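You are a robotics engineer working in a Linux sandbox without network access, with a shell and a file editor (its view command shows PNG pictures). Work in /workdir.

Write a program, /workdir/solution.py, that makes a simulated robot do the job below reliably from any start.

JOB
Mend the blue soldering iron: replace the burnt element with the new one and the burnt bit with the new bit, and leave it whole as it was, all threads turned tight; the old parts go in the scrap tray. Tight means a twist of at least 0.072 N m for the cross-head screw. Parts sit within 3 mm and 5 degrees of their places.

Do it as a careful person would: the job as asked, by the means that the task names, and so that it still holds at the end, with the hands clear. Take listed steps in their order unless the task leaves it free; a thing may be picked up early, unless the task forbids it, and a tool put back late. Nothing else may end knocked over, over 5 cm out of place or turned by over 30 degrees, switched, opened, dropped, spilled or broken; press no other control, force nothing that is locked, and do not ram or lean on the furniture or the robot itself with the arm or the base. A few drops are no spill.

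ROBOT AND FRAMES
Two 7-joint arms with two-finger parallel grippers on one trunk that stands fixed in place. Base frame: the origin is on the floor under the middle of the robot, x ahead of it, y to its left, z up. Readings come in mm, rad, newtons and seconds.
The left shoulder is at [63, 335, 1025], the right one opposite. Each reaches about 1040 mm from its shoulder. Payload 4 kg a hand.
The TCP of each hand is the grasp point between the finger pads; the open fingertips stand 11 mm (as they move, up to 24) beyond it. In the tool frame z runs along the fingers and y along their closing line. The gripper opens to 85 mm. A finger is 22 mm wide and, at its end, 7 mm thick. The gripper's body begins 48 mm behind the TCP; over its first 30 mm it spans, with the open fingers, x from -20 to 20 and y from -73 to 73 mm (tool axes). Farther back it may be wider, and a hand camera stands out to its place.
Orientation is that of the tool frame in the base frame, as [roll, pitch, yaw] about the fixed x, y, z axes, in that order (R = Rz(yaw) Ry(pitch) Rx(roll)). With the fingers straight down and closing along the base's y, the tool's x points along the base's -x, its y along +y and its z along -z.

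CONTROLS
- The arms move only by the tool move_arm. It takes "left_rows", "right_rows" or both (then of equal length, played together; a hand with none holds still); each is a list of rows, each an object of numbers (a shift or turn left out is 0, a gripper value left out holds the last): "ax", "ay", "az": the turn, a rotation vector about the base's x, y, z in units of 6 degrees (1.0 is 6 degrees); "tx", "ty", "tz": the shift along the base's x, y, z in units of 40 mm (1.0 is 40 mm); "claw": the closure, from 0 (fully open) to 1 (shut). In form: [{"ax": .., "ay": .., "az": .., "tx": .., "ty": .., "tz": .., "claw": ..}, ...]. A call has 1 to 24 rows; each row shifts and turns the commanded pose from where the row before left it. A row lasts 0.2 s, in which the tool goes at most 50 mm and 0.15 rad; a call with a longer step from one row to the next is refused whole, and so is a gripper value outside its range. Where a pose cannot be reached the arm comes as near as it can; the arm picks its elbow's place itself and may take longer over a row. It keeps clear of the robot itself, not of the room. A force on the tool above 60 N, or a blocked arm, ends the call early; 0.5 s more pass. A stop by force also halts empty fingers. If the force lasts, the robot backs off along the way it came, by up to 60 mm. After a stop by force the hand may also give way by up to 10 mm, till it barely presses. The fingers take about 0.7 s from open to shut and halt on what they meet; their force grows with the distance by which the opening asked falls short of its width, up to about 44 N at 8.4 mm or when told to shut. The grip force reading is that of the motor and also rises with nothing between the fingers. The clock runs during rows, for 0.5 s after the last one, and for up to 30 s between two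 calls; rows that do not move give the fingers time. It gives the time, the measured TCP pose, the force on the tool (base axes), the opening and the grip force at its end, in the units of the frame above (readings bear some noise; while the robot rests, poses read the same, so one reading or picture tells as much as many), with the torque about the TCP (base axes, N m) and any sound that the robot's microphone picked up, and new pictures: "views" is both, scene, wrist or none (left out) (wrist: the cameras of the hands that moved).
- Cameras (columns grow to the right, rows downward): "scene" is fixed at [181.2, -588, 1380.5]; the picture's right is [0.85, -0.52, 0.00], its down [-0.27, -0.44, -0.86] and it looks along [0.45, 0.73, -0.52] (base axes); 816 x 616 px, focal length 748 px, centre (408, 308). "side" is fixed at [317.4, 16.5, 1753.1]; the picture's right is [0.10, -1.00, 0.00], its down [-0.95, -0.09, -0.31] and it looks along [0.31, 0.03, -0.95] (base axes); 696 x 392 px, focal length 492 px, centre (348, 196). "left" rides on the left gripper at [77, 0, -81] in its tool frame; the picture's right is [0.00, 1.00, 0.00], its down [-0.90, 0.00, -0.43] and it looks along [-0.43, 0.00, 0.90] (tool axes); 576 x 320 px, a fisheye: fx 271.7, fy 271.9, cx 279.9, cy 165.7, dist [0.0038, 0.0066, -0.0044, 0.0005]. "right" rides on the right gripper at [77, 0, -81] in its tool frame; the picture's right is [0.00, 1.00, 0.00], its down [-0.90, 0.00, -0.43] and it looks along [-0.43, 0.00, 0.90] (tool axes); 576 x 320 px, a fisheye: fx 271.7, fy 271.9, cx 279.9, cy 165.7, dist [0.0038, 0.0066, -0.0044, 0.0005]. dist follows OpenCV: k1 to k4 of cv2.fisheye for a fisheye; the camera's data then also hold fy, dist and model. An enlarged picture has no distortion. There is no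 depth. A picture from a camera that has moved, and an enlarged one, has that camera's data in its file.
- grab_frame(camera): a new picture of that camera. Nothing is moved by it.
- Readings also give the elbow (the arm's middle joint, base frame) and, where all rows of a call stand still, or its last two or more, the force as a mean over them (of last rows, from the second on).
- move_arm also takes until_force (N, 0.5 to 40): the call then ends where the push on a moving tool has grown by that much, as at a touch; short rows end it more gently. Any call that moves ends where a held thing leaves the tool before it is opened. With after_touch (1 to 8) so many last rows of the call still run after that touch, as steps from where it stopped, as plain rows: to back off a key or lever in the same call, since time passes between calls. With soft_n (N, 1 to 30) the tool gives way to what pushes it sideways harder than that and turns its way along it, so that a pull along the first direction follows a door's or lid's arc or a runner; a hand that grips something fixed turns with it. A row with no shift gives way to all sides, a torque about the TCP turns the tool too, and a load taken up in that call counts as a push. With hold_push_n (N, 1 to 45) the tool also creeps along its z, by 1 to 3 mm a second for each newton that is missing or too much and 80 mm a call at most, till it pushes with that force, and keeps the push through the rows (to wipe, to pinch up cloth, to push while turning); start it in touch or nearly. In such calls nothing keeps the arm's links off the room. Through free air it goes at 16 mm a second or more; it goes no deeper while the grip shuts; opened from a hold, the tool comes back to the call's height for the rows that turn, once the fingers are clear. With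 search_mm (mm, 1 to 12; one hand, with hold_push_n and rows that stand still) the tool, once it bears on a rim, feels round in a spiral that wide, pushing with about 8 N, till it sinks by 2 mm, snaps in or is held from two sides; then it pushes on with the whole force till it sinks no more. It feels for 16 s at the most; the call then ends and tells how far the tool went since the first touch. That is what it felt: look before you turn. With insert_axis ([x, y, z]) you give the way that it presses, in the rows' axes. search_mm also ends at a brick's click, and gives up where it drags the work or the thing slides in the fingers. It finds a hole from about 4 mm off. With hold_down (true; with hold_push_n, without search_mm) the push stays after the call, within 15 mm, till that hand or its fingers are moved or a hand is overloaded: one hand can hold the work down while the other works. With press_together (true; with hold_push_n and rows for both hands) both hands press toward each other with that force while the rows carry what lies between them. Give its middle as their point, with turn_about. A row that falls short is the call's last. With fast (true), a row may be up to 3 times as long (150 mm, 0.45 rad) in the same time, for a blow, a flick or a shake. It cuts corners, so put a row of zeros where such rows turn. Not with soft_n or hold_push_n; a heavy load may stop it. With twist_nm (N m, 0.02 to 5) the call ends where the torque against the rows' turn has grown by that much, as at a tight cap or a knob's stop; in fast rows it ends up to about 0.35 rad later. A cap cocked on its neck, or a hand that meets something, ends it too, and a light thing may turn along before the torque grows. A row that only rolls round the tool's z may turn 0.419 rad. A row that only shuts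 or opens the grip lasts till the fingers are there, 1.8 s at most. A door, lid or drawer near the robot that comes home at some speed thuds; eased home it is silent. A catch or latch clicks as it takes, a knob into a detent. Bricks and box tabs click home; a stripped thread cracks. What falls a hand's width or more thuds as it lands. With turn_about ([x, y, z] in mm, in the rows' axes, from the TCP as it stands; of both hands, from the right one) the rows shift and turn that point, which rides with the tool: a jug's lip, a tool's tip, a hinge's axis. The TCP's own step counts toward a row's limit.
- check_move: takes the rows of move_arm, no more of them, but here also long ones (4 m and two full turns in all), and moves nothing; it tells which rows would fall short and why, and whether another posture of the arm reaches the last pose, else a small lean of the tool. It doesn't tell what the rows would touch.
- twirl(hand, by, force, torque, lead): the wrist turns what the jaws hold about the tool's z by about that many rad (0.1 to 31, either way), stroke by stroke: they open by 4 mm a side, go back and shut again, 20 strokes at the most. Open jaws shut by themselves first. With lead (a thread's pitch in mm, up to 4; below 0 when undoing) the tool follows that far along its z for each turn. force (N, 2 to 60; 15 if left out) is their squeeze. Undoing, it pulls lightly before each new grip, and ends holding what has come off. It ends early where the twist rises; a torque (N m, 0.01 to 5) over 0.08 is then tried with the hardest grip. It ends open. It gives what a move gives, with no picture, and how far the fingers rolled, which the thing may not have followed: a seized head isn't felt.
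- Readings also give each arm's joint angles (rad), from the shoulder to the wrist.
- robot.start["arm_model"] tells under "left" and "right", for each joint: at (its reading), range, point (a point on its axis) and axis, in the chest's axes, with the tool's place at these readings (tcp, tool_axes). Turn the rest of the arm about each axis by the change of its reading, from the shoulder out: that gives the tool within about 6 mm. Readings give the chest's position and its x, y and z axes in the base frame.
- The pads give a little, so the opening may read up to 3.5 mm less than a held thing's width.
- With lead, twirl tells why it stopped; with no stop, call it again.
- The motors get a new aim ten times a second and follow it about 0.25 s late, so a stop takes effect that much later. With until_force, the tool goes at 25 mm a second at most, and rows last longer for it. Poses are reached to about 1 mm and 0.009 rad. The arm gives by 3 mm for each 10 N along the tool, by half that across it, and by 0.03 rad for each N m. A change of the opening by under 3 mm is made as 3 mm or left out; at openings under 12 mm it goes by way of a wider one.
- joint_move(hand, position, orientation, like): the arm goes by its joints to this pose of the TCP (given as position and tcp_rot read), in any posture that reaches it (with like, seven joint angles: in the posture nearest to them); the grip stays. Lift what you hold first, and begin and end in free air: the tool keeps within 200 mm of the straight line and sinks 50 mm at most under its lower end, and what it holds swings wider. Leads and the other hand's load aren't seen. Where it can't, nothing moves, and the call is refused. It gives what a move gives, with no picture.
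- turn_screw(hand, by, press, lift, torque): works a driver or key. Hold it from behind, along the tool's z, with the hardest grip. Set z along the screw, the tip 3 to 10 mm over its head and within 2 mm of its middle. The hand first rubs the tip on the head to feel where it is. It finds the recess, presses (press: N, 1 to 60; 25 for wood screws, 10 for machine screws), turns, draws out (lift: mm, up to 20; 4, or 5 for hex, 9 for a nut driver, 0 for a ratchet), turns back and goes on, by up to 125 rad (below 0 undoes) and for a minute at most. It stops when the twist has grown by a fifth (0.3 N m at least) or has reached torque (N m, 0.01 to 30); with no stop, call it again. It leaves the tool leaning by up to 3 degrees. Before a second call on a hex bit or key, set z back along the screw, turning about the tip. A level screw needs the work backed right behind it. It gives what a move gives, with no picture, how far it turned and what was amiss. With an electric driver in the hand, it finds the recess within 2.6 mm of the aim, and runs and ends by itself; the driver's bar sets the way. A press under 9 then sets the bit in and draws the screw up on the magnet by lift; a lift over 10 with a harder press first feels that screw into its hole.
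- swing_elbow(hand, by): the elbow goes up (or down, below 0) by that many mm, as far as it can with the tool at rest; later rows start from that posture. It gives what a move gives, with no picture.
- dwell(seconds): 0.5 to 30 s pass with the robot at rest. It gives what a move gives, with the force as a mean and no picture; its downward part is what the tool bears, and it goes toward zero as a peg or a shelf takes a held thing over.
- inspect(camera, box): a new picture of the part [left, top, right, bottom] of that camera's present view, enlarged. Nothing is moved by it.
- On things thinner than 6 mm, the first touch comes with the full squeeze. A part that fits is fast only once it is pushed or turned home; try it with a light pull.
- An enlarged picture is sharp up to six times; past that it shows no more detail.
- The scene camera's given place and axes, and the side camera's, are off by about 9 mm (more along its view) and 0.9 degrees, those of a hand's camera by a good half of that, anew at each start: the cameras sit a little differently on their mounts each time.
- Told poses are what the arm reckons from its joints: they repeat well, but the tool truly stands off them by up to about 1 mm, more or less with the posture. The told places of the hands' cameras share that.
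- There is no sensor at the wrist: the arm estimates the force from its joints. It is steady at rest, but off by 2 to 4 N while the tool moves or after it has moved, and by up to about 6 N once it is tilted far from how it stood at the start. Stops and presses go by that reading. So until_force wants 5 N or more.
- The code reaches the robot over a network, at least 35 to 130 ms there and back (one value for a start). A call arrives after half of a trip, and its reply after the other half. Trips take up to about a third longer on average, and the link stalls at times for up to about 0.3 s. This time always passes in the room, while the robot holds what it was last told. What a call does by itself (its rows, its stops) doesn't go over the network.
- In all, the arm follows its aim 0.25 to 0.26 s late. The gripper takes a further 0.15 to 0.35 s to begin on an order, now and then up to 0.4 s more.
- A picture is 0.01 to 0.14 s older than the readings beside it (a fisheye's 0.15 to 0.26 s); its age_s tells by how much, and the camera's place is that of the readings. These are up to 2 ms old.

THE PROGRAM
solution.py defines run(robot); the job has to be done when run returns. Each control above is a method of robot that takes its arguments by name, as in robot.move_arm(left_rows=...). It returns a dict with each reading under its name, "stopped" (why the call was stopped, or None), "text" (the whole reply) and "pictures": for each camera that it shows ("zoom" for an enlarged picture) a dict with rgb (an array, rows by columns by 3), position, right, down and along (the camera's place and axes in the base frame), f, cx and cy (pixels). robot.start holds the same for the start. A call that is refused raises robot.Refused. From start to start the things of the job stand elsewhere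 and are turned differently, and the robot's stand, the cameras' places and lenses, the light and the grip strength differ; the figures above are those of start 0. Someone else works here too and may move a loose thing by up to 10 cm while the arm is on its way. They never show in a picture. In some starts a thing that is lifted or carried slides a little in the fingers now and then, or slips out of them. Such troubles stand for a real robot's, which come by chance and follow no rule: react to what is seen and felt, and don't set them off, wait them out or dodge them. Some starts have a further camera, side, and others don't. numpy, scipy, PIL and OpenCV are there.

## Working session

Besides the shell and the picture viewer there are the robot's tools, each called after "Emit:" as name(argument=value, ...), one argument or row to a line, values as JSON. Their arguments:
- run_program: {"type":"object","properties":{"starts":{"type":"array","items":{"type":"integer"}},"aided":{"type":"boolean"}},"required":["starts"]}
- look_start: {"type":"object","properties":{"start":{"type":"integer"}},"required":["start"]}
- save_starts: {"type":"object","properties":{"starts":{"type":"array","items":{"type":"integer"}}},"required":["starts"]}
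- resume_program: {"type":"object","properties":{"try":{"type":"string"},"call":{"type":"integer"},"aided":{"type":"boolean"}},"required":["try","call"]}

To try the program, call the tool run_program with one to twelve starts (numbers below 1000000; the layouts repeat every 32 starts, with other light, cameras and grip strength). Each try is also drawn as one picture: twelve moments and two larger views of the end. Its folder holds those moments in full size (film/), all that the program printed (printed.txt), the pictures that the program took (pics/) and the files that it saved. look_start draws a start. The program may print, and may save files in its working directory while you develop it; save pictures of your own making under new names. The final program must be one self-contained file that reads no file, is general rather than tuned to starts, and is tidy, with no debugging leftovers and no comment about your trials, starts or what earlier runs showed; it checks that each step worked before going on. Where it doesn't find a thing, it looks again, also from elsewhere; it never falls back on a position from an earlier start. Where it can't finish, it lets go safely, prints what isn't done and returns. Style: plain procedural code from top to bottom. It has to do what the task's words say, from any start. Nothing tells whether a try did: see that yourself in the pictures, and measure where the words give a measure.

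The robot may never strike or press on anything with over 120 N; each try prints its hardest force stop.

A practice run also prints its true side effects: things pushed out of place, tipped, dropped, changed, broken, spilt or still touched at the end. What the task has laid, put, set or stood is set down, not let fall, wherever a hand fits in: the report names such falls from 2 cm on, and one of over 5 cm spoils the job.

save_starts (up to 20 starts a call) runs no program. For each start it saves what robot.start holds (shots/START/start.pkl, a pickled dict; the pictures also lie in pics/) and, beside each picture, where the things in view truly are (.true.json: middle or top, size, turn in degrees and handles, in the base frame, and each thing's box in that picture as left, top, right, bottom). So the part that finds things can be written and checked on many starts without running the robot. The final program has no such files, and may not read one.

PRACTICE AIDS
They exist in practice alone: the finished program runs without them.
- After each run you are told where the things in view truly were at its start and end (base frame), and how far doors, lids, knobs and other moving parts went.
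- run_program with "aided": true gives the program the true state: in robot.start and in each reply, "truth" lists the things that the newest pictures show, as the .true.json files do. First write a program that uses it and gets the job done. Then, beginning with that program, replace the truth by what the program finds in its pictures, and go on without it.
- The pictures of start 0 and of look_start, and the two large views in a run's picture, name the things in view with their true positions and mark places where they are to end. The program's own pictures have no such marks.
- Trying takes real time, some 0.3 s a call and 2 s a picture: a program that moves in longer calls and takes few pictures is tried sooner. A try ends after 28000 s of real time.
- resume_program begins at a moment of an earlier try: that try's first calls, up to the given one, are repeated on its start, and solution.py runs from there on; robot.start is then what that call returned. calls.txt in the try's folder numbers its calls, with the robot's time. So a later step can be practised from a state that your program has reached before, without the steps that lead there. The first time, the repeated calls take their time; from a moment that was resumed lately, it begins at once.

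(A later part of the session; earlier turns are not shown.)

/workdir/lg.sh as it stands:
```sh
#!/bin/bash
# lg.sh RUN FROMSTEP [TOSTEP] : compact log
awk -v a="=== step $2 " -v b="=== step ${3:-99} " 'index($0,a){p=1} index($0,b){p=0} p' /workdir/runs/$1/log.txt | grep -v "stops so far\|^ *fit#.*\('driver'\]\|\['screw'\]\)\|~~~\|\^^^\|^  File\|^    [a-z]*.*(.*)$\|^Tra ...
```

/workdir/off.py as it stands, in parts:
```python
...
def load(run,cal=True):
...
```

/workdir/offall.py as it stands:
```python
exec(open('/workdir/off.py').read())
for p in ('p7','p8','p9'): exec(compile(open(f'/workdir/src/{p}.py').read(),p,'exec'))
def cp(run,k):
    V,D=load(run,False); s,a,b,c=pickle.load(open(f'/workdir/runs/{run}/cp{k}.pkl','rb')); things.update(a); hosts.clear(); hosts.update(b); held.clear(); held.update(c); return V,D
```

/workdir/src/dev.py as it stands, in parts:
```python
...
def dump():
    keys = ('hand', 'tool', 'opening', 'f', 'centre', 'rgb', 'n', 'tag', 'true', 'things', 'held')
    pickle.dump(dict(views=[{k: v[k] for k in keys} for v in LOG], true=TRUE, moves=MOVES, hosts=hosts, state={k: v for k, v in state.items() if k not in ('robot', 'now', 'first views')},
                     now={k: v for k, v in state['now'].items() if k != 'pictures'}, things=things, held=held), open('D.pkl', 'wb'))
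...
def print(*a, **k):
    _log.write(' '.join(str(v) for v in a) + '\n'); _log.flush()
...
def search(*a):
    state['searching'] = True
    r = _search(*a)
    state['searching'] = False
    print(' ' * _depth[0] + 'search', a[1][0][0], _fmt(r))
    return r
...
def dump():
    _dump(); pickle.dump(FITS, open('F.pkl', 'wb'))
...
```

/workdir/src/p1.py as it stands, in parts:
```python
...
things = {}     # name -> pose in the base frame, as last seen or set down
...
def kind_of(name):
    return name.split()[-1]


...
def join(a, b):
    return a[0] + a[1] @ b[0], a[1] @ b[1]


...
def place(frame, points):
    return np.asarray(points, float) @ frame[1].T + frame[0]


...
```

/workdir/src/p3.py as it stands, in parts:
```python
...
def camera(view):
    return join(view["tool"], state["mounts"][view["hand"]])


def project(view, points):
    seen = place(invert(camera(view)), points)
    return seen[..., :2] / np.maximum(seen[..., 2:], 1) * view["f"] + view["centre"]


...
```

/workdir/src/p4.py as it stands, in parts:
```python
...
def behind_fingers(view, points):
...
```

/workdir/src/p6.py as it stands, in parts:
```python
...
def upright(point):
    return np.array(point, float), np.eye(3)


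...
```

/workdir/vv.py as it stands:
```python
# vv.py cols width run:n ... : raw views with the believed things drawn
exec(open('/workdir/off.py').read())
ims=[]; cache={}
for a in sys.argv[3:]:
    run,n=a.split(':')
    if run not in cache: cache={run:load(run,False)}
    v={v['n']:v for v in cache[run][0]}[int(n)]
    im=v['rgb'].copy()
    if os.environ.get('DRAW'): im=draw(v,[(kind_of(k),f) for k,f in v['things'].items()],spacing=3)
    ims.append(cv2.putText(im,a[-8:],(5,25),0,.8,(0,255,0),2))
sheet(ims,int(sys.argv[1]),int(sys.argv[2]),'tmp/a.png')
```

View /workdir/tmp/a.png

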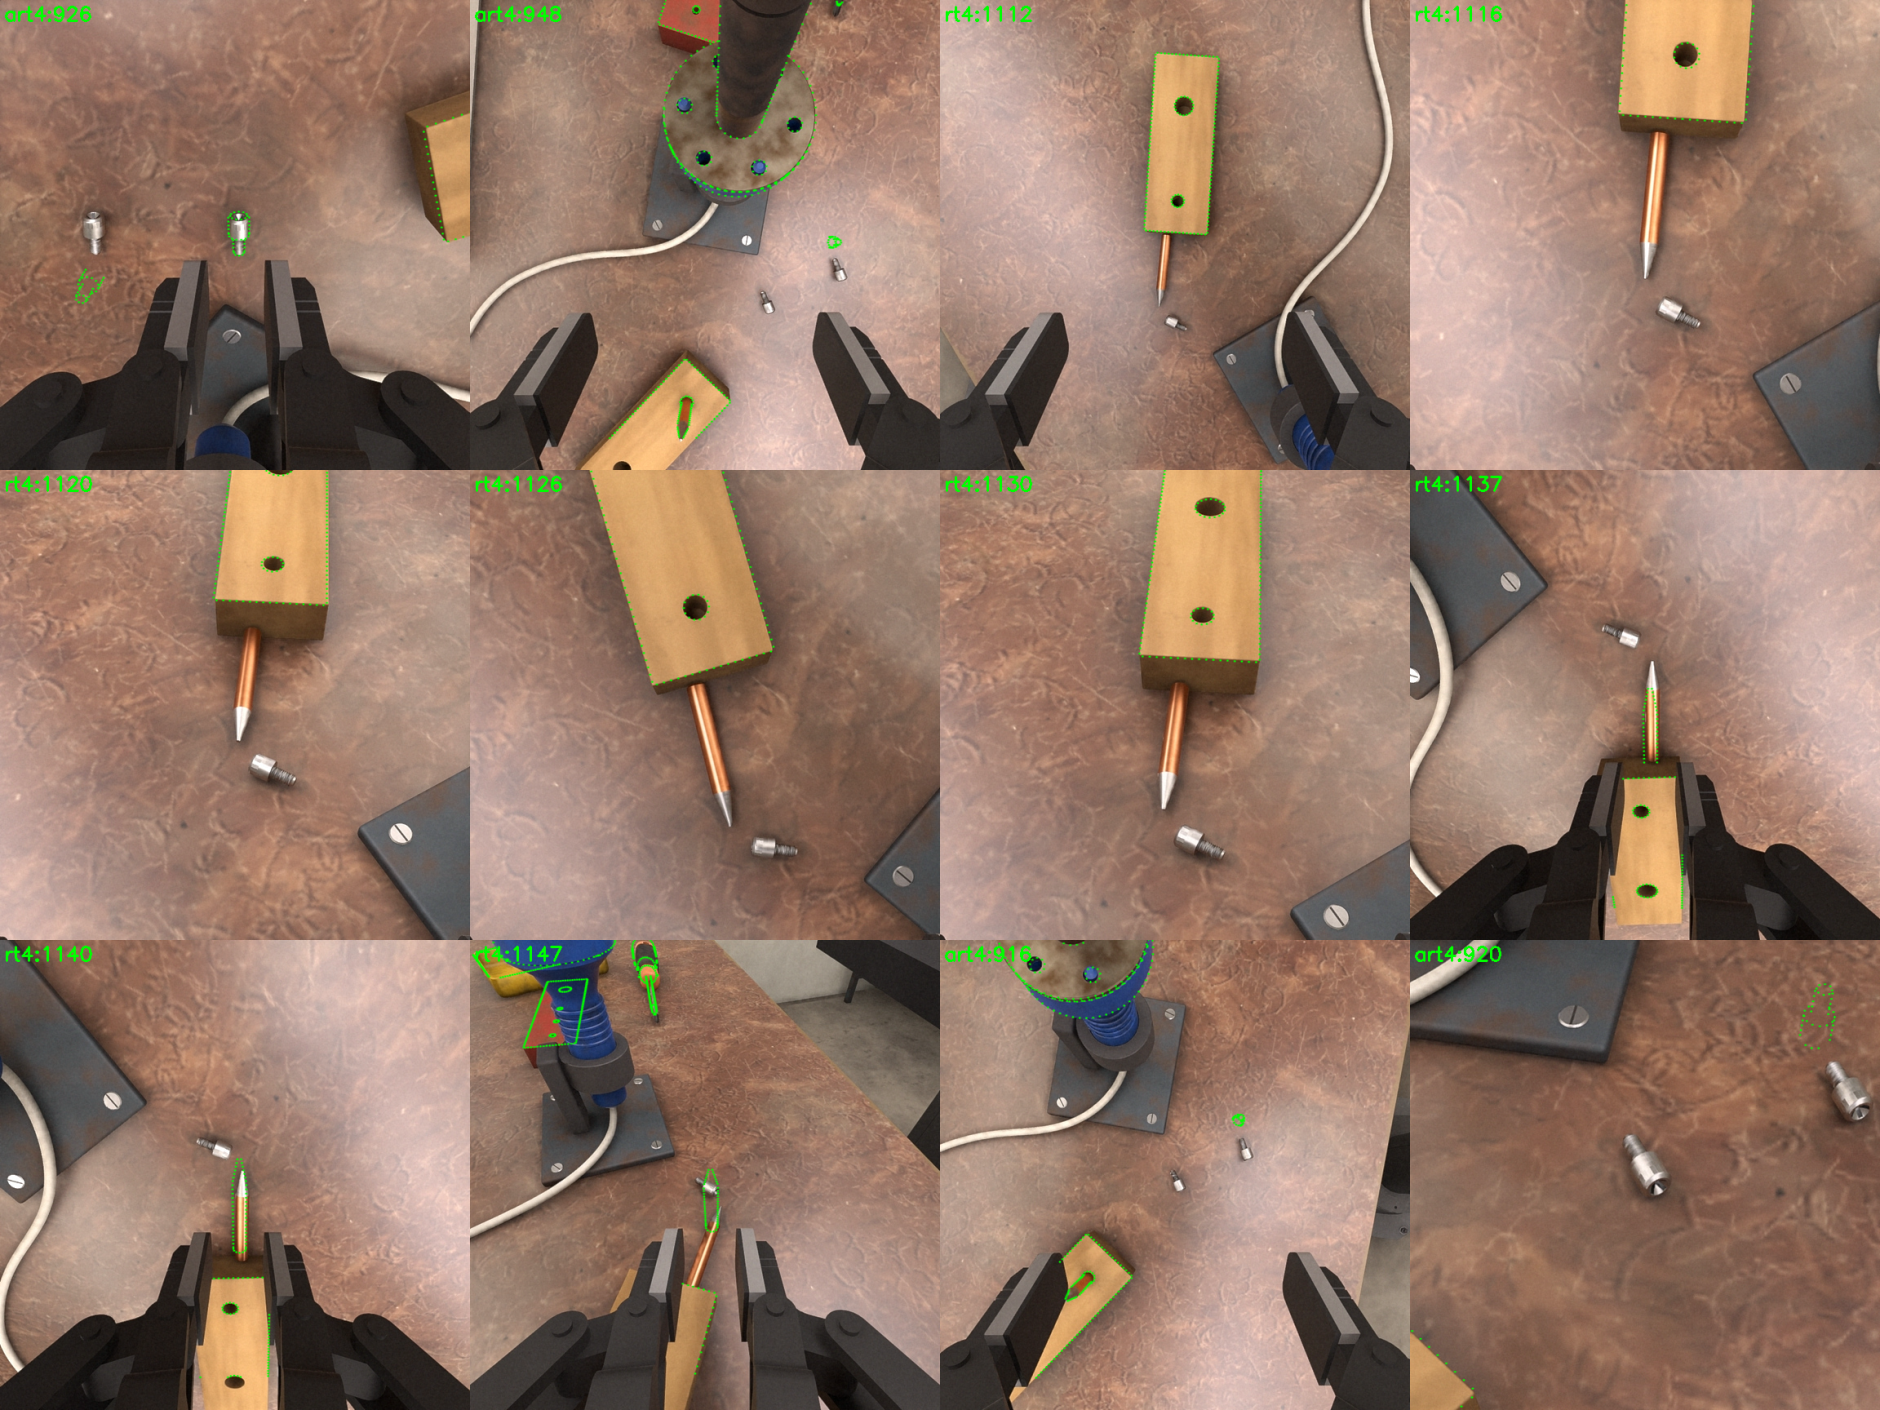

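```bash
cd /workdir && W=200 ./lg.sh 031_start28 6 8 | head -90; python - <<'E'
import pickle
D=pickle.load(open('runs/031_start28/D.pkl','rb'))
for m in D['moves']:
    if 555<=m[0]<=566 or 581<=m[0]<=590: print(m[0],m[1],m[2],m[3]['right_position'],m[3]['right_gripper_width'],m[3]['right_wrist_force'],m[3]['right_tcp_rot'])
E
```

```text
=== step 6 scrapping the burnt element call 531 t 1135.9 real 1569
>take (old element,(<[ 612.7 -356.7 781.7] z[ 0.97 -0.11 -0.23]>,<[ 708.4 -367.5 781.7] z[-0.97 0.11 -0.23]>)) c 531 t 1135.9
 choose_grip -> (1.41,right,(70,32,(0,0,15))) 
 fit#269 v [534] ['iron', 'element'] q 0.89 d [-0.29 1.15 0.86] [0. 0. 0.16]
 fit#270 v [534] ['element'] q 0.90 d [-0.04 -0.02 -0.1 ] [0.09 0.05 0.13]
 confirm (right,old element,0) -> True 
 grip_and_lift -> True w 18.0 F [-3.1 -0.4 -0.9]
take -> right 
>deliver c 540 t 1152.8
FORCED DROP (6, 'way') old element [ 620.59 -113.42 925.27]
 TEXT move_arm ['heard: thud']
>hunt (old element,[ 620.71 -114.12 925.48]) c 545 t 1160.8
 search element (<[544.5 -68. 773.3] z[-0.02 0.97 -0.22]>,0.73)
 search element (<[544. -66.9 772.3] z[-0.04 0.97 -0.25]>,0.56)
HUNTED old element <[544. -66.9 772.3] z[-0.04 0.97 -0.25]> [([543.0, -20.0, 760.0], 104, 172.0)]
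>take (old element,(<[ 612.7 -356.7 781.7] z[ 0.97 -0.11 -0.23]>,<[ 708.4 -367.5 781.7] z[-0.97 0.11 -0.23]>)) c 553 t 1180.0
 choose_grip -> (219.67,right,(75,32,(0,0,15))) 
 >lay_in_the_open (old element) c 553 t 1180.0
 fit#271 v [556] ['element'] q 0.70 d [ 0.73 -0.51 0.44] [-0.03 0.13 0. ]
 search element (<[536.3 -73. 740.8] z[-0. -0. 1.]>,0.35)
 fit#272 v [556] ['element'] q 0.69 d [ 0. -0. 0.] [-0. 0. -0.]
 confirm (right,old element) -> True 
 grip_and_lift -> True w 13.2 F [-0.8 0. -0.3]
 >set_in_the_open (right,[-5.34 0. 18.75],45) c 563 t 1196.4
 STOP 564 joint_move stopped (right hand): the held thing left the tool
>hunt (old element,[544.97 -66.83 891.16]) c 565 t 1199.8
 search element (<[ 392.9 -100.4 770.9] z[ 0.93 -0. -0.37]>,0.51)
 search element (<[ 356.9 -129.5 773.1] z[ 0.98 0.03 -0.22]>,0.18)
 search element (<[ 525.1 -101.3 772.5] z[ 0.15 0.96 -0.26]>,0.71)
 search element (<[ 524.9 -100.6 772. ] z[ 0.15 0.96 -0.24]>,0.66)
HUNTED old element <[ 524.9 -100.6 772. ] z[ 0.15 0.96 -0.24]> [([533.0, -54.0, 760.0], 104, 161.0)]
>take (old element,(<[ 612.7 -356.7 781.7] z[ 0.97 -0.11 -0.23]>,<[ 708.4 -367.5 781.7] z[-0.97 0.11 -0.23]>)) c 577 t 1232.9
 choose_grip -> (44.72,right,(88,55,(0,0,15))) 
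 >lay_in_the_open (old element) c 577 t 1232.9
 fit#273 v [580] ['element'] q 0.54 d [-0.36 -0.64 -0.51] [-0.23 0.8 1.32]
 search element (<[591.4 4.8 771.8] z[-0.97 0. -0.24]>,0.46)
 fit#274 v [580] ['element'] q 0.55 d [-0. -0. -0.] [ 0. 0. -14.57]
 confirm (right,old element) -> True 
 grip_and_lift -> True w 18.0 F [-1.5 0.9 -0.9]
 >set_in_the_open (right,[-4.98 0. 18.39],25) c 586 t 1248.3
 STOP 589 joint_move stopped (right hand): the held thing left the tool
 TEXT joint_move ['heard: thud']
>hunt (old element,[480.69 87.68 848.82]) c 590 t 1254.4
 search element (<[683.4 87.1 772.1] z[-0.23 0.92 -0.31]>,0.41)
 search element (<[709.5 86.8 771.4] z[-0.28 0.92 -0.27]>,0.24)
 search element (<[349.7 99.7 773. ] z[ 0.98 0. -0.2 ]>,0.39)
 JOINT STEP FAILED left [ 1.04 0.17 -0.23 1.99 -2.59 -1.07 1.23] [ 1.67 0.86 0.09 1.52 -2.54 -1.51 0.58]
 JOINT STEP FAILED left [ 1.33 0.52 -0.11 1.75 -2.55 -1.3 0.9 ] [ 1.67 0.86 0.09 1.52 -2.54 -1.51 0.58]
 JOINT STEP FAILED left [ 1.3 0.49 -0.15 1.72 -2.55 -1.36 0.92] [ 1.67 0.75 0.09 1.48 -2.53 -1.63 0.66]
 JOINT STEP FAILED left [ 1.32 0.25 -0.21 1.83 -2.61 -1.5 0.93] [ 1.74 0.52 0.07 1.67 -2.56 -1.71 0.63]
 JOINT STEP FAILED left [ 1.4 -0.14 -0.34 1.99 -2.79 -1.76 0.88] [ 1.83 0.29 0.04 1.77 -2.6 -1.87 0.6 ]
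 JOINT STEP FAILED left [ 1.4 -0.14 -0.34 1.99 -2.79 -1.76 0.88] [ 1.84 0.68 0.01 1.99 -2.37 -1.27 0.4 ]
 JOINT STEP FAILED left [ 1.4 -0.14 -0.34 1.99 -2.79 -1.76 0.88] [ 1.62 0.27 -0.17 1.99 -2.58 -1.51 0.64]
 JOINT STEP FAILED left [ 1.4 -0.14 -0.34 1.99 -2.79 -1.76 0.88] [ 1.84 0.53 0. 1.95 -2.4 -1.4 0.53]
 JOINT STEP FAILED left [ 1.4 -0.14 -0.34 1.99 -2.79 -1.76 0.88] [ 1.45 -0.29 -0.44 2.07 -2.92 -1.85 0.78]
 JOINT STEP FAILED left [ 1.4 -0.14 -0.34 1.99 -2.79 -1.76 0.88] [ 1.43 -0.45 -0.61 2.1 -2.99 -1.96 0.7 ]
 search element (<[401.9 71.2 772.6] z[-0.97 0.1 -0.21]>,0.18)
 search element (<[600.6 71. 772.8] z[-0.01 0.98 -0.2 ]>,0.33)
 search element (<[277. 269.3 772.2] z[ 0.78 0.59 -0.22]>,0.46)
 search element (<[399.3 249.6 773.2] z[-0.97 0. -0.25]>,0.32)
 search element (<[287.3 118.6 740.6] z[-0. 0. 1.]>,0.33)
 search element (<[466.8 269.4 772.4] z[ 0.78 0.59 -0.22]>,0.46)
 search element (<[478.5 254.7 741.7] z[-0. -0. 1.]>,0.14)
 search element (<[474. 122.9 772.2] z[ 0.13 0.97 -0.22]>,0.37)
 search element (<[387.8 -96.3 772. ] z[ 0.99 -0. -0.15]>,0.38)
 search element (<[ 384.7 -116.5 773.3] z[ 0.99 0. -0.11]>,0.17)
 search element (<[ 387.8 -137.5 772.2] z[ 0.99 -0. -0.15]>,0.37)
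 search element (<[477.8 121.5 772.4] z[ 0.01 0.97 -0.25]>,0.51)
 search element (<[477.7 121.9 772.9] z[ 0.02 0.97 -0.24]>,0.53)
HUNTED old element <[477.7 121.9 772.9] z[ 0.02 0.97 -0.24]> [([479.0, 169.0, 760.0], 104, 169.0)]
>take (old element,(<[ 612.7 -356.7 781.7] z[ 0.97 -0.11 -0.23]>,<[ 708.4 -367.5 781.7] z[-0.97 0.11 -0.23]>)) c 639 t 1392.8
 choose_grip -> (1345.17,right,(88,55,(0,0,15))) 
 >lay_in_the_open (old element) c 639 t 1392.8
 fit#275 v [642] ['element'] q 0.64 d [ 1.56 0.34 -0.14] [ 0.03 0.88 -0. ]
 search element (<[477.9 121.2 770.8] z[ 0.02 0.97 -0.25]>,0.59)
 fit#276 v [642] ['element'] q 0.64 d [ 0. 0. -0.] [ 0. 0. -0.]
 confirm (left,old element) -> True 
 grip_and_lift -> True w 18.0 F [-1.7 -1.5 -0.7]
 >set_in_the_open (left,[-4.98 0. 18.39],25) c 647 t 1407.3
 STOP 650 move_arm stopped in row 4 (left hand): TOUCH
 >hunt (old element,[480. 140. 752.61]) c 652 t 1419.2
HUNTED old element <[479.9 87.2 772.9] z[ 0. 0.97 -0.24]> [([480.0, 134.0, 760.0], 104, 170.0)]
 choose_grip -> (1.33,right,(88,55,(0,0,15))) 
 fit#277 v [672] ['element'] q 0.64 d [ 0.42 -0.05 -0.03] [-0.39 0.33 -0.17]
 search element (<[424.4 82.3 771.6] z[ 0.89 -0.4 -0.22]>,0.31)
 fit#278 v [672] ['element'] q 0.65 d [ 0. -0. 0.] [-0. 0. 0.]
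 confirm (right,old element,0) -> True 
 grip_and_lift -> True w 18.0 F [-2.5 0.8 -1.9]
take -> right 
>deliver c 677 t 1474.2
555 joint_move 1185.6 [544.7, -62.3, 815.0] 28.0 [-1.7, -1.7, 4.1] [-3.138, -0.789, 1.609]
557 move_arm 1189.1 [543.0, -43.8, 795.9] 28.0 [-2.5, -1.6, 1.0] [3.14, -0.782, 1.613]
558 move_arm 1190.9 [542.5, -25.1, 776.0] 28.0 [-1.6, 0.3, 2.6] [-3.142, -0.78, 1.613]
559 move_arm 1191.7 [543.2, -23.9, 775.0] 28.0 [-1.6, -0.2, 2.3] [3.14, -0.78, 1.613]
560 move_arm 1192.5 [542.4, -22.4, 775.3] 28.0 [-1.5, -0.4, 2.3] [3.14, -0.78, 1.613]
561 move_arm 1193.2 [542.3, -22.2, 775.4] 28.0 [-1.5, -0.5, 2.0] [3.14, -0.78, 1.613]
562 move_arm 1194.6 [543.1, -23.0, 775.0] 13.2 [-1.1, -0.6, 2.1] [-3.142, -0.785, 1.606]
563 move_arm 1196.4 [543.4, -22.8, 798.2] 13.2 [-0.8, 0.0, -0.3] [3.141, -0.783, 1.608]
564 joint_move 1199.0 [543.3, -23.2, 895.1] 0.0 [-1.0, -0.7, 2.4] [-3.142, -0.785, 1.606]
565 move_arm 1199.8 [543.2, -23.2, 894.7] 0.0 [-1.1, -0.7, 2.5] [-3.142, -0.785, 1.606]
566 joint_move 1201.9 [524.9, -179.4, 985.8] 0.0 [-2.5, 0.5, 1.3] [3.14, -0.438, 1.396]
581 move_arm 1241.9 [530.8, -64.9, 804.8] 28.0 [-2.7, 0.4, 2.3] [-3.142, -0.435, 1.421]
582 move_arm 1243.7 [532.9, -53.1, 778.7] 28.0 [-2.6, 0.6, 2.9] [-3.142, -0.435, 1.421]
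583 move_arm 1244.5 [532.5, -52.1, 778.0] 28.0 [-2.3, 0.5, 2.3] [-3.142, -0.435, 1.421]
584 move_arm 1245.3 [532.6, -52.0, 776.6] 28.0 [-1.9, 0.6, 2.6] [-3.142, -0.435, 1.421]
585 move_arm 1246.5 [533.1, -51.8, 776.8] 18.0 [-1.9, 1.1, 2.3] [3.14, -0.435, 1.421]
586 move_arm 1248.3 [532.5, -51.5, 800.1] 18.0 [-1.5, 0.9, -0.9] [-3.142, -0.435, 1.421]
587 joint_move 1250.5 [533.7, -52.1, 901.1] 18.0 [-1.3, -0.5, 0.8] [3.138, -0.436, 1.417]
588 joint_move 1252.2 [480.1, 137.3, 900.7] 18.0 [-1.7, 0.1, -0.1] [3.141, -0.438, 1.568]
589 joint_move 1253.6 [481.2, 137.1, 852.9] 0.0 [-1.3, 0.3, 0.0] [-3.14, -0.438, 1.566]
590 move_arm 1254.4 [480.7, 137.6, 853.3] 0.0 [-1.3, 0.3, -0.2] [3.141, -0.438, 1.568]
```

```bash
cd /workdir && cat > t_paths.py <<'E'
import pickle,sys,numpy as np
for run in sys.argv[1:]:
    D=pickle.load(open(f'runs/{run}/D.pkl','rb')); M=D['moves']; print('#',run)
    for h in ('left','right'):
        cur=[]; 
        for k,m in enumerate(M):
            w=m[3][h+'_gripper_width']; f=m[3][h+'_gripper_force']; p=m[3][h+'_position']
            holding=f>15 and w>3
            if holding:
                if not cur: cur=[(m[0],m[2],w)]
                if (m[1]=='joint_move' and np.linalg.norm(np.subtract(p,M[k-1][3][h+'_position']))>1) or len(cur)==1: cur.append('%d,%d,%d@%.0f'%(*p,m[2]-cur[0][1]))
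            elif cur:
                if len(cur)>2 and cur[0][2]<30: print(h[0],cur[0][0],'w%.0f'%cur[0][2],' '.join(cur[1:9]))
                cur=[]
E
python t_paths.py 030_start38 030_start48 030_start11 030_start30
```

```text
# 030_start38
l 526 w9 689,155,910@0 621,189,965@5 758,294,891@8 872,449,965@10 452,168,965@13 549,92,901@16 454,-37,965@19 601,10,807@21
l 588 w18 614,227,777@0 614,228,900@3 672,387,900@7 767,425,899@10 756,347,914@13 647,243,934@15
l 620 w9 632,-52,784@0 632,-52,1030@5 817,31,1115@8 801,107,1122@11 691,227,1030@14 691,228,939@15
l 723 w9 612,-9,781@0 559,102,926@4
l 1125 w8 736,273,795@0 687,225,948@5
r 41 w8 672,104,995@0 652,2,1030@5 680,-124,1031@8 752,-251,1030@10 752,-250,875@12
r 63 w27 540,-101,766@0 450,-56,970@11
r 424 w26 450,-55,971@0 476,-92,895@17 540,-102,872@21
r 449 w9 636,118,906@0 573,69,1030@4 649,-2,880@8 661,-16,857@9 658,-45,840@11 650,-109,840@14 634,-213,840@16 634,-214,805@17
r 494 w9 689,83,905@0 622,38,1030@5 560,190,1030@8 580,218,900@11 608,209,929@14 577,121,900@17 550,-14,901@21 550,-15,804@22
r 560 w18 678,105,907@0 679,104,960@3 955,-93,1121@9 878,-114,1123@12 870,-200,1088@14 810,-264,1053@16 712,-294,1030@18 791,-289,890@20
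r 677 w9 617,-33,780@0 547,-70,1030@4 612,92,1039@8 578,39,1030@12 587,75,966@14 606,102,1030@16 624,-34,1029@20 694,4,925@22
r 759 w27 538,-100,769@0 450,-56,970@10
r 1103 w26 451,-52,969@0 476,-88,896@18 537,-100,872@23
# 030_start48
l 514 w9 592,155,908@0 585,222,1123@7 510,266,1083@9 732,2,1121@12 586,-9,806@14
l 627 w8 545,-64,784@0 546,-63,1030@4 610,225,1030@6 610,225,940@7
r 43 w8 576,103,989@0 576,103,1029@4 560,18,1029@6 589,-114,1030@8 638,-253,1030@10 638,-253,874@12
r 64 w27 462,-47,767@0 450,-56,970@11
r 434 w26 450,-54,966@0 439,-74,890@20 461,-48,872@25
r 461 w9 536,119,906@0 492,77,1100@5 576,209,999@8 584,148,1022@13 524,-124,1099@17 579,-99,804@19
r 490 w9 593,84,906@0 584,-127,804@5
r 542 w18 575,105,905@0 574,105,1030@4 601,-64,905@6 647,-301,1029@9 647,-301,889@11
r 577 w18 646,-307,781@0 652,-300,889@3
r 599 w18 441,229,775@0 442,229,900@4 449,72,900@6 441,31,899@8 553,-8,924@11
r 656 w9 542,-66,783@0 607,15,942@4
r 680 w9 551,-34,780@0 549,-34,1030@4 495,245,1029@7 570,372,1172@10 531,393,970@13 488,325,1029@15 464,275,952@17 446,184,958@19
r 716 w27 460,-47,768@0 450,-56,969@13
r 924 w26 449,-51,967@0 439,-68,895@22 460,-46,875@26
r 947 w27 458,-49,766@0 457,-87,852@6 449,-56,969@11
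r 1139 w26 450,-52,968@0 442,-75,891@22 458,-48,871@26
r 1164 w8 509,286,795@0 475,83,948@5
# 030_start11
l 449 w9 534,19,905@0 484,51,1101@5
r 42 w8 576,2,989@0 575,2,1031@4
r 57 w8 576,3,989@0 576,2,1031@4 550,-111,1030@6 560,-262,1030@8 591,-399,1030@10 592,-398,875@12
r 78 w27 452,-147,767@0 449,-56,971@11
r 421 w26 450,-54,971@0 443,-124,893@17 452,-147,872@21
# 030_start30
l 552 w9 481,217,765@0 479,212,853@4
l 574 w9 478,221,767@0 479,222,855@4
l 622 w9 548,228,766@0 479,212,853@4
l 644 w9 480,212,765@0 479,212,852@4
l 669 w9 641,107,906@0 491,165,1099@6 471,-12,867@9 486,-20,877@15 448,25,1100@19 385,73,1101@22 437,9,1105@23 336,76,1162@26
l 741 w18 549,88,776@0 362,162,1025@6 433,-9,1026@8 473,13,990@10 499,55,933@11
l 773 w9 644,-89,781@0 595,-53,1100@5
r 42 w8 624,54,993@0 630,-99,1030@5 646,-249,1030@8 665,-348,1029@10 664,-347,874@12
r 65 w27 496,-172,765@0 450,-56,970@11
r 101 w27 447,-80,766@0 449,-57,970@5
r 436 w27 449,-55,968@0 459,-138,886@18 498,-173,871@22
r 460 w9 585,66,905@0 557,-26,900@4 557,-26,804@6
r 489 w9 640,34,905@0 634,-142,804@5
r 524 w9 649,-37,789@0 578,-73,1030@5 515,54,974@7 432,164,1030@10 480,228,854@12
r 712 w18 624,56,929@0 629,51,932@2 629,50,934@3 563,5,1029@5 685,-65,1083@7 734,-183,1093@9 700,-278,1066@12 607,-304,1030@14
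```

```bash
cd /workdir && cat > t_cases.py <<'E'
# collect views of loose parts (bit, element, driver) with their true middles
exec(open('/workdir/offall.py').read())
TN={'burnt bit':'old bit','new bit':'new bit','burnt element':'old element','new element':'new element','cross screwdriver':'driver'}
cases=[]
for r in sorted(glob.glob('runs/0[23][0-9]_start*/D.pkl')):
    run=r.split('/')[1]
    if run[:3] not in ('028','029','030','031'): continue
    V,D=load(run,False); groups={}
    for v in V:
        if v['tag']=='survey' or v['f']>1100 or v['held']: continue
        for tn,name in TN.items():
            for t in v['true'].get(tn,[]):
                c=np.array(t['centre'],float)
                if not 738<c[2]<800: continue
                if name=='new bit' and t['tilt']<30 and c[2]>774: continue
                if name=='driver' and 'driver' in v['things'] and np.linalg.norm(place(V[10]['things']['driver'],(0,0,102))-c)<8: continue
                if name=='new element' and t['tilt']<5: continue
                u=project(v,c); d=np.linalg.norm(camera(v)[0]-c)
                if (u>70).all() and u[0]<506 and u[1]<430 and d<450 and not behind_fingers(v,c[None])[0]:
                    groups.setdefault((name,tuple(np.round(c/4).astype(int))),[]).append((v['n'],c,t['tilt']))
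    for (name,_),g in groups.items():
        print(run,name,g[0][1],g[0][2],[n for n,_,_ in g][:14],len(g))
        cases.append((run,name,g[0][1],g[0][2],[n for n,_,_ in g]))
pickle.dump(cases,open('tmp/cases.pkl','wb'))
E
python t_cases.py
```

```text
Traceback (most recent call last):
  File "/workdir/t_cases.py", line 16, in <module>
    if name=='driver' and 'driver' in v['things'] and np.linalg.norm(place(V[10]['things']['driver'],(0,0,102))-c)<8: continue
                                                                           ~~~~~~~~~~~~~~~^^^^^^^^^^
KeyError: 'driver'
```

```bash
cd /workdir && sed -i "s/if name=='driver' and .*/if name=='driver' and np.linalg.norm(np.array(V[9]['true'].get(tn,[t])[0]['centre'])-c)<8: continue/" t_cases.py && python t_cases.py
```

```text
028_start0 old bit [ 646. -221.  748.] 90 [54, 589] 2
028_start0 old element [ 660. -177.  764.] 103 [589] 1
028_start0 driver [ 489. -123.  755.] 0 [1217] 1
028_start1 old bit [ 585. -254.  748.] 90 [55, 704, 742, 795] 4
028_start1 old element [ 585. -217.  764.] 104 [704, 742, 795] 3
028_start1 new element [452. 423. 760.] 103 [709] 1
028_start2 old bit [ 686. -424.  748.] 90 [53, 561, 585, 617] 4
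028_start2 old element [ 698. -372.  764.] 104 [585, 617] 2
028_start5 old bit [ 712. -354.  748.] 90 [55, 486, 546, 571, 608] 5
028_start5 old element [ 712. -391.  764.] 104 [571, 608] 2
029_start0 old bit [ 665. -165.  748.] 90 [54] 1
029_start0 old bit [ 667. -165.  748.] 90 [69, 75] 2
029_start0 driver [ 577. -143.  755.] 0 [69, 71, 75] 3
029_start0 old bit [ 530. -163.  748.] 90 [93] 1
029_start0 driver [479. -57. 755.] 0 [93] 1
029_start0 old bit [561. -67. 748.] 90 [567] 1
029_start0 old bit [ 594. -155.  748.] 90 [1068] 1
029_start0 driver [ 490. -125.  755.] 0 [1068] 1
029_start17 old bit [ 684. -406.  748.] 90 [57, 637, 664] 3
029_start17 driver [ 438. -100.  752.] 101 [504, 507, 511] 3
029_start17 old element [ 694. -364.  764.] 104 [664, 702] 2
029_start27 old bit [ 676. -203.  748.] 90 [54, 513, 575] 3
029_start27 old element [ 653. -248.  764.] 104 [513] 1
029_start27 driver [492. -95. 755.] 0 [657, 659, 661, 667, 669] 5
029_start27 driver [490. -97. 755.] 0 [694, 701, 708, 710] 4
029_start6 old bit [ 787. -306.  748.] 90 [58, 469, 504, 529] 4
029_start6 old element [ 776. -265.  764.] 104 [529] 1
030_start11 old bit [ 609. -402.  748.] 90 [70, 653, 682, 715, 725, 742, 744, 746, 749] 9
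030_start30 old bit [ 682. -344.  748.] 90 [54] 1
030_start30 driver [446. -97. 755.] 22 [75, 79, 89, 96] 4
030_start30 old bit [ 683. -344.  748.] 90 [727] 1
030_start30 old element [ 698. -295.  764.] 104 [727] 1
030_start38 old bit [ 771. -248.  748.] 90 [53, 480, 514, 547, 575, 616, 672] 7
030_start38 old element [ 783. -292.  764.] 103 [575, 616, 672] 3
030_start48 new element [433. 223. 760.] 103 [37, 480, 504, 593] 4
030_start48 old bit [ 653. -256.  748.] 90 [56, 554, 560, 562, 566, 571, 586] 7
030_start48 old element [ 635. -304.  764.] 104 [554, 560, 562, 566, 571] 5
030_start48 old element [ 641. -300.  764.] 103 [586] 1
031_start21 old bit [ 719. -327.  748.] 90 [52, 118] 2
031_start21 new element [546. -33. 778.] 77 [72, 76, 92, 100, 103, 106, 133] 7
031_start21 driver [525. -79. 748.] 170 [72, 76, 92, 100, 106, 133] 6
031_start21 new element [526. -21. 760.] 104 [594, 613, 661, 663, 665, 676, 683, 722, 726, 728, 731, 733, 837, 839] 59
031_start21 old bit [ 720. -322.  748.] 90 [639, 649, 651, 653, 659, 780, 790, 812, 814, 816, 1165] 11
031_start21 old element [ 770. -337.  766.] 106 [639, 649, 651, 653, 780, 812, 814, 816] 8
031_start21 new bit [540.  23. 771.] 0 [1211, 1213, 1215, 1220] 4
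031_start28 old bit [587. -79. 744.] 90 [50, 52, 54, 60] 4
031_start28 old bit [ 655. -409.  748.] 90 [74, 688, 737, 741, 795, 797, 799, 838, 852, 1478, 1507] 11
031_start28 old element [543. -20. 760.] 104 [548, 550, 552, 556] 4
031_start28 old element [533. -54. 760.] 104 [568, 572, 574, 576, 580] 5
031_start28 old element [479. 169. 760.] 104 [594, 611, 618, 634, 636, 638, 642] 7
031_start28 old element [480. 134. 760.] 104 [655, 662, 664, 666, 672] 5
031_start28 old element [ 663. -366.  764.] 104 [688, 737, 741, 795, 797, 799, 805, 838, 840, 842, 852, 1478, 1507] 13
031_start28 new element [578. 246. 787.] 24 [705, 711, 713, 715, 721, 723, 725, 778, 780, 821] 10
031_start28 new bit [619. 110. 771.] 0 [1141, 1143, 1145, 1150] 4
031_start28 new element [578. 245. 787.] 24 [1261, 1263, 1265, 1271, 1273, 1382, 1410] 7
031_start4 old bit [606.  25. 771.] 0 [55, 57, 59, 65] 4
031_start4 old bit [ 745. -329.  748.] 90 [85, 556, 976] 3
031_start4 driver [ 534. -179.  748.] 173 [107, 109, 111, 116] 4
031_start4 old element [583. 130. 760.] 104 [826, 828, 833] 3
031_start4 old element [516.  23. 760.] 104 [849, 856, 865, 867, 870, 873, 876, 878, 883] 9
031_start4 new bit [637. 208. 744.] 90 [1112, 1116, 1120, 1126, 1130, 1137, 1140, 1147] 8
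031_start9 new bit [476.  55. 771.] 0 [1808, 1809, 1811] 3
```

```bash
cd /workdir && cat > t_bench.py <<'E'
import os; os.environ['OMP_NUM_THREADS']=os.environ['OPENBLAS_NUM_THREADS']='1'
exec(open('/workdir/offall.py').read()); cv2.setNumThreads(1)
from multiprocessing import Pool
cases=pickle.load(open('tmp/cases.pkl','rb')); want=sys.argv[1].split(','); N=int(sys.argv[2]) if len(sys.argv)>2 else 3
cases=[c for c in cases if c[1] in want or kind_of(c[1]) in want]
cases=[c for c in cases if c[0][:3]=='031' or c[1]!='old bit' or c[0] in('030_start11','030_start38','029_start0')]
MID={'bit':31,'element':48,'driver':102}
def job(run):
    V,D=load(run,False); V={v['n']:v for v in V}; out=[]
    for r,name,c,tilt,ns in cases:
        if r!=run: continue
        line='%s %s %s %s:'%(run[2:3]+run[9:],name,c.astype(int),tilt); ok=[]
        for n in [ns[k] for k in sorted(set(np.linspace(0,len(ns)-1,N).round().astype(int)))]:
            v=V[n]; things.clear(); things.update(v['things']); things.pop(name,0); t0=time.time()
            for k in list(things):
                if kind_of(k)==kind_of(name) and np.linalg.norm(things[k][0][:2]-c[:2])<70: del things[k]
            f,q=search([v],[(kind_of(name),upright(c))],c[:2]+(13,-21),(130,130))
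            e=999 if f is None else np.linalg.norm((place(f,(0,0,MID[kind_of(name)]))-c)[:2])
            good=e<{'bit':3.5,'element':11,'driver':7}[kind_of(name)]
            line+='  %d %s%.2f(%.0f)'%(n,'' if good else 'X',q,e); ok.append((good,q,time.time()-t0))
        out.append((line,ok))
    return out
with Pool(2) as P: R=sum(P.map(job,sorted({c[0] for c in cases}),1),[])
for l,_ in R: print(l)
A=np.array(sum([o for _,o in R],[])); print('good',A[:,0].sum(),'of',len(A),'good>0.5',((A[:,0]>0)&(A[:,1]>.5)).sum(),'bad>0.45',((A[:,0]==0)&(A[:,1]>.45)).sum(),'time',A[:,2].mean())
E
time python t_bench.py bit 4; time python t_bench.py element 4
```

```text
90 old bit [ 665 -165  748] 90:  54 0.79(2)
90 old bit [ 667 -165  748] 90:  69 X0.69(6)  75 X0.88(4)
90 old bit [ 530 -163  748] 90:  93 X0.62(9)
90 old bit [561 -67 748] 90:  567 0.88(1)
90 old bit [ 594 -155  748] 90:  1068 X0.61(7)
011 old bit [ 609 -402  748] 90:  70 0.85(1)  715 0.63(2)  742 0.81(0)  749 0.78(2)
038 old bit [ 771 -248  748] 90:  53 0.90(3)  514 X0.51(125)  575 0.92(2)  672 X0.57(149)
121 old bit [ 719 -327  748] 90:  52 0.92(1)  118 0.87(1)
121 old bit [ 720 -322  748] 90:  639 0.77(0)  653 0.77(1)  812 0.81(0)  1165 0.88(0)
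121 new bit [540  23 771] 0:  1211 0.81(1)  1213 0.87(1)  1215 0.88(1)  1220 0.77(1)
128 old bit [587 -79 744] 90:  50 0.84(1)  52 0.82(1)  54 0.74(3)  60 0.89(0)
128 old bit [ 655 -409  748] 90:  74 0.88(2)  741 0.69(1)  838 0.85(1)  1507 0.77(1)
128 new bit [619 110 771] 0:  1141 0.73(1)  1143 0.65(1)  1145 0.86(1)  1150 0.78(0)
14 old bit [606  25 771] 0:  55 0.86(1)  57 0.82(0)  59 0.90(1)  65 0.84(1)
14 old bit [ 745 -329  748] 90:  85 0.89(2)  556 0.88(2)  976 0.87(2)
14 new bit [637 208 744] 90:  1112 0.83(2)  1120 0.49(2)  1137 0.54(2)  1147 X0.45(115)
19 new bit [476  55 771] 0:  1808 0.53(3)  1809 0.72(2)  1811 0.88(3)
good 43.0 of 50 good>0.5 42 bad>0.45 7 time 0.6013351583480835
80 old element [ 660 -177  764] 103:  589 0.68(1)
81 old element [ 585 -217  764] 104:  704 0.61(4)  742 X0.31(42)  795 X0.63(18)
81 new element [452 423 760] 103:  709 X0.20(92)
82 old element [ 698 -372  764] 104:  585 0.69(1)  617 0.61(9)
85 old element [ 712 -391  764] 104:  571 0.76(2)  608 X0.44(145)
917 old element [ 694 -364  764] 104:  664 X0.58(30)  702 0.75(3)
927 old element [ 653 -248  764] 104:  513 0.70(1)
96 old element [ 776 -265  764] 104:  529 X0.60(12)
030 old element [ 698 -295  764] 104:  727 0.47(9)
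038 old element [ 783 -292  764] 103:  575 0.73(0)  616 0.58(5)  672 0.59(3)
048 new element [433 223 760] 103:  37 0.67(3)  480 X0.60(20)  504 X0.62(21)  593 0.61(2)
048 old element [ 635 -304  764] 104:  554 X0.54(18)  560 X0.53(25)  566 0.61(2)  571 X0.30(159)
048 old element [ 641 -300  764] 103:  586 X0.46(30)
121 new element [546 -33 778] 77:  72 X0.40(118)  92 X0.31(76)  103 X0.38(16)  133 X0.35(102)
121 new element [526 -21 760] 104:  594 X0.43(134)  916 X0.20(56)  1121 X0.17(52)  1305 X0.58(120)
121 old element [ 770 -337  766] 106:  639 X0.51(135)  651 X0.61(135)  812 0.56(5)  816 X0.60(135)
128 old element [543 -20 760] 104:  548 0.84(1)  550 0.76(1)  552 0.64(1)  556 X0.24(76)
128 old element [533 -54 760] 104:  568 X0.51(108)  572 0.60(4)  576 X0.64(35)  580 X0.29(112)
128 old element [479 169 760] 104:  594 X0.39(108)  618 0.47(4)  636 X0.54(57)  642 0.60(1)
128 old element [480 134 760] 104:  655 X0.51(61)  662 0.65(1)  666 0.64(1)  672 0.67(1)
128 old element [ 663 -366  764] 104:  688 0.68(1)  797 0.58(2)  840 X0.60(37)  1507 0.71(2)
128 new element [578 246 787] 24:  705 X0.34(13)  715 X0.32(25)  725 X0.37(128)  821 X0.27(37)
128 new element [578 245 787] 24:  1261 X0.49(108)  1265 X0.29(20)  1273 X0.30(17)  1410 X0.48(31)
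14 old element [583 130 760] 104:  826 0.38(4)  828 0.42(5)  833 X0.40(13)
14 old element [516  23 760] 104:  849 X0.54(150)  867 0.23(4)  873 0.57(2)  883 X0.21(58)
good 31.0 of 73 good>0.5 26 bad>0.45 20 time 1.3124971912331778
real	0m18.271s
user	0m32.853s
sys	0m1.308s

real	1m1.196s
user	1m33.839s
sys	0m7.009s
```

```bash
cd /workdir && python vv.py 5 390 028_start1:709 030_start48:480 030_start48:504 031_start21:72 031_start21:103 031_start21:594 031_start21:916 031_start21:651 031_start28:556 031_start28:568 031_start28:576 031_start28:594 031_start28:636 031_start28:655 031_start28:715 031_start28:1265 031_start4:826 031_start4:849 031_start4:867 031_start4:883
```

```text
(no output)
```

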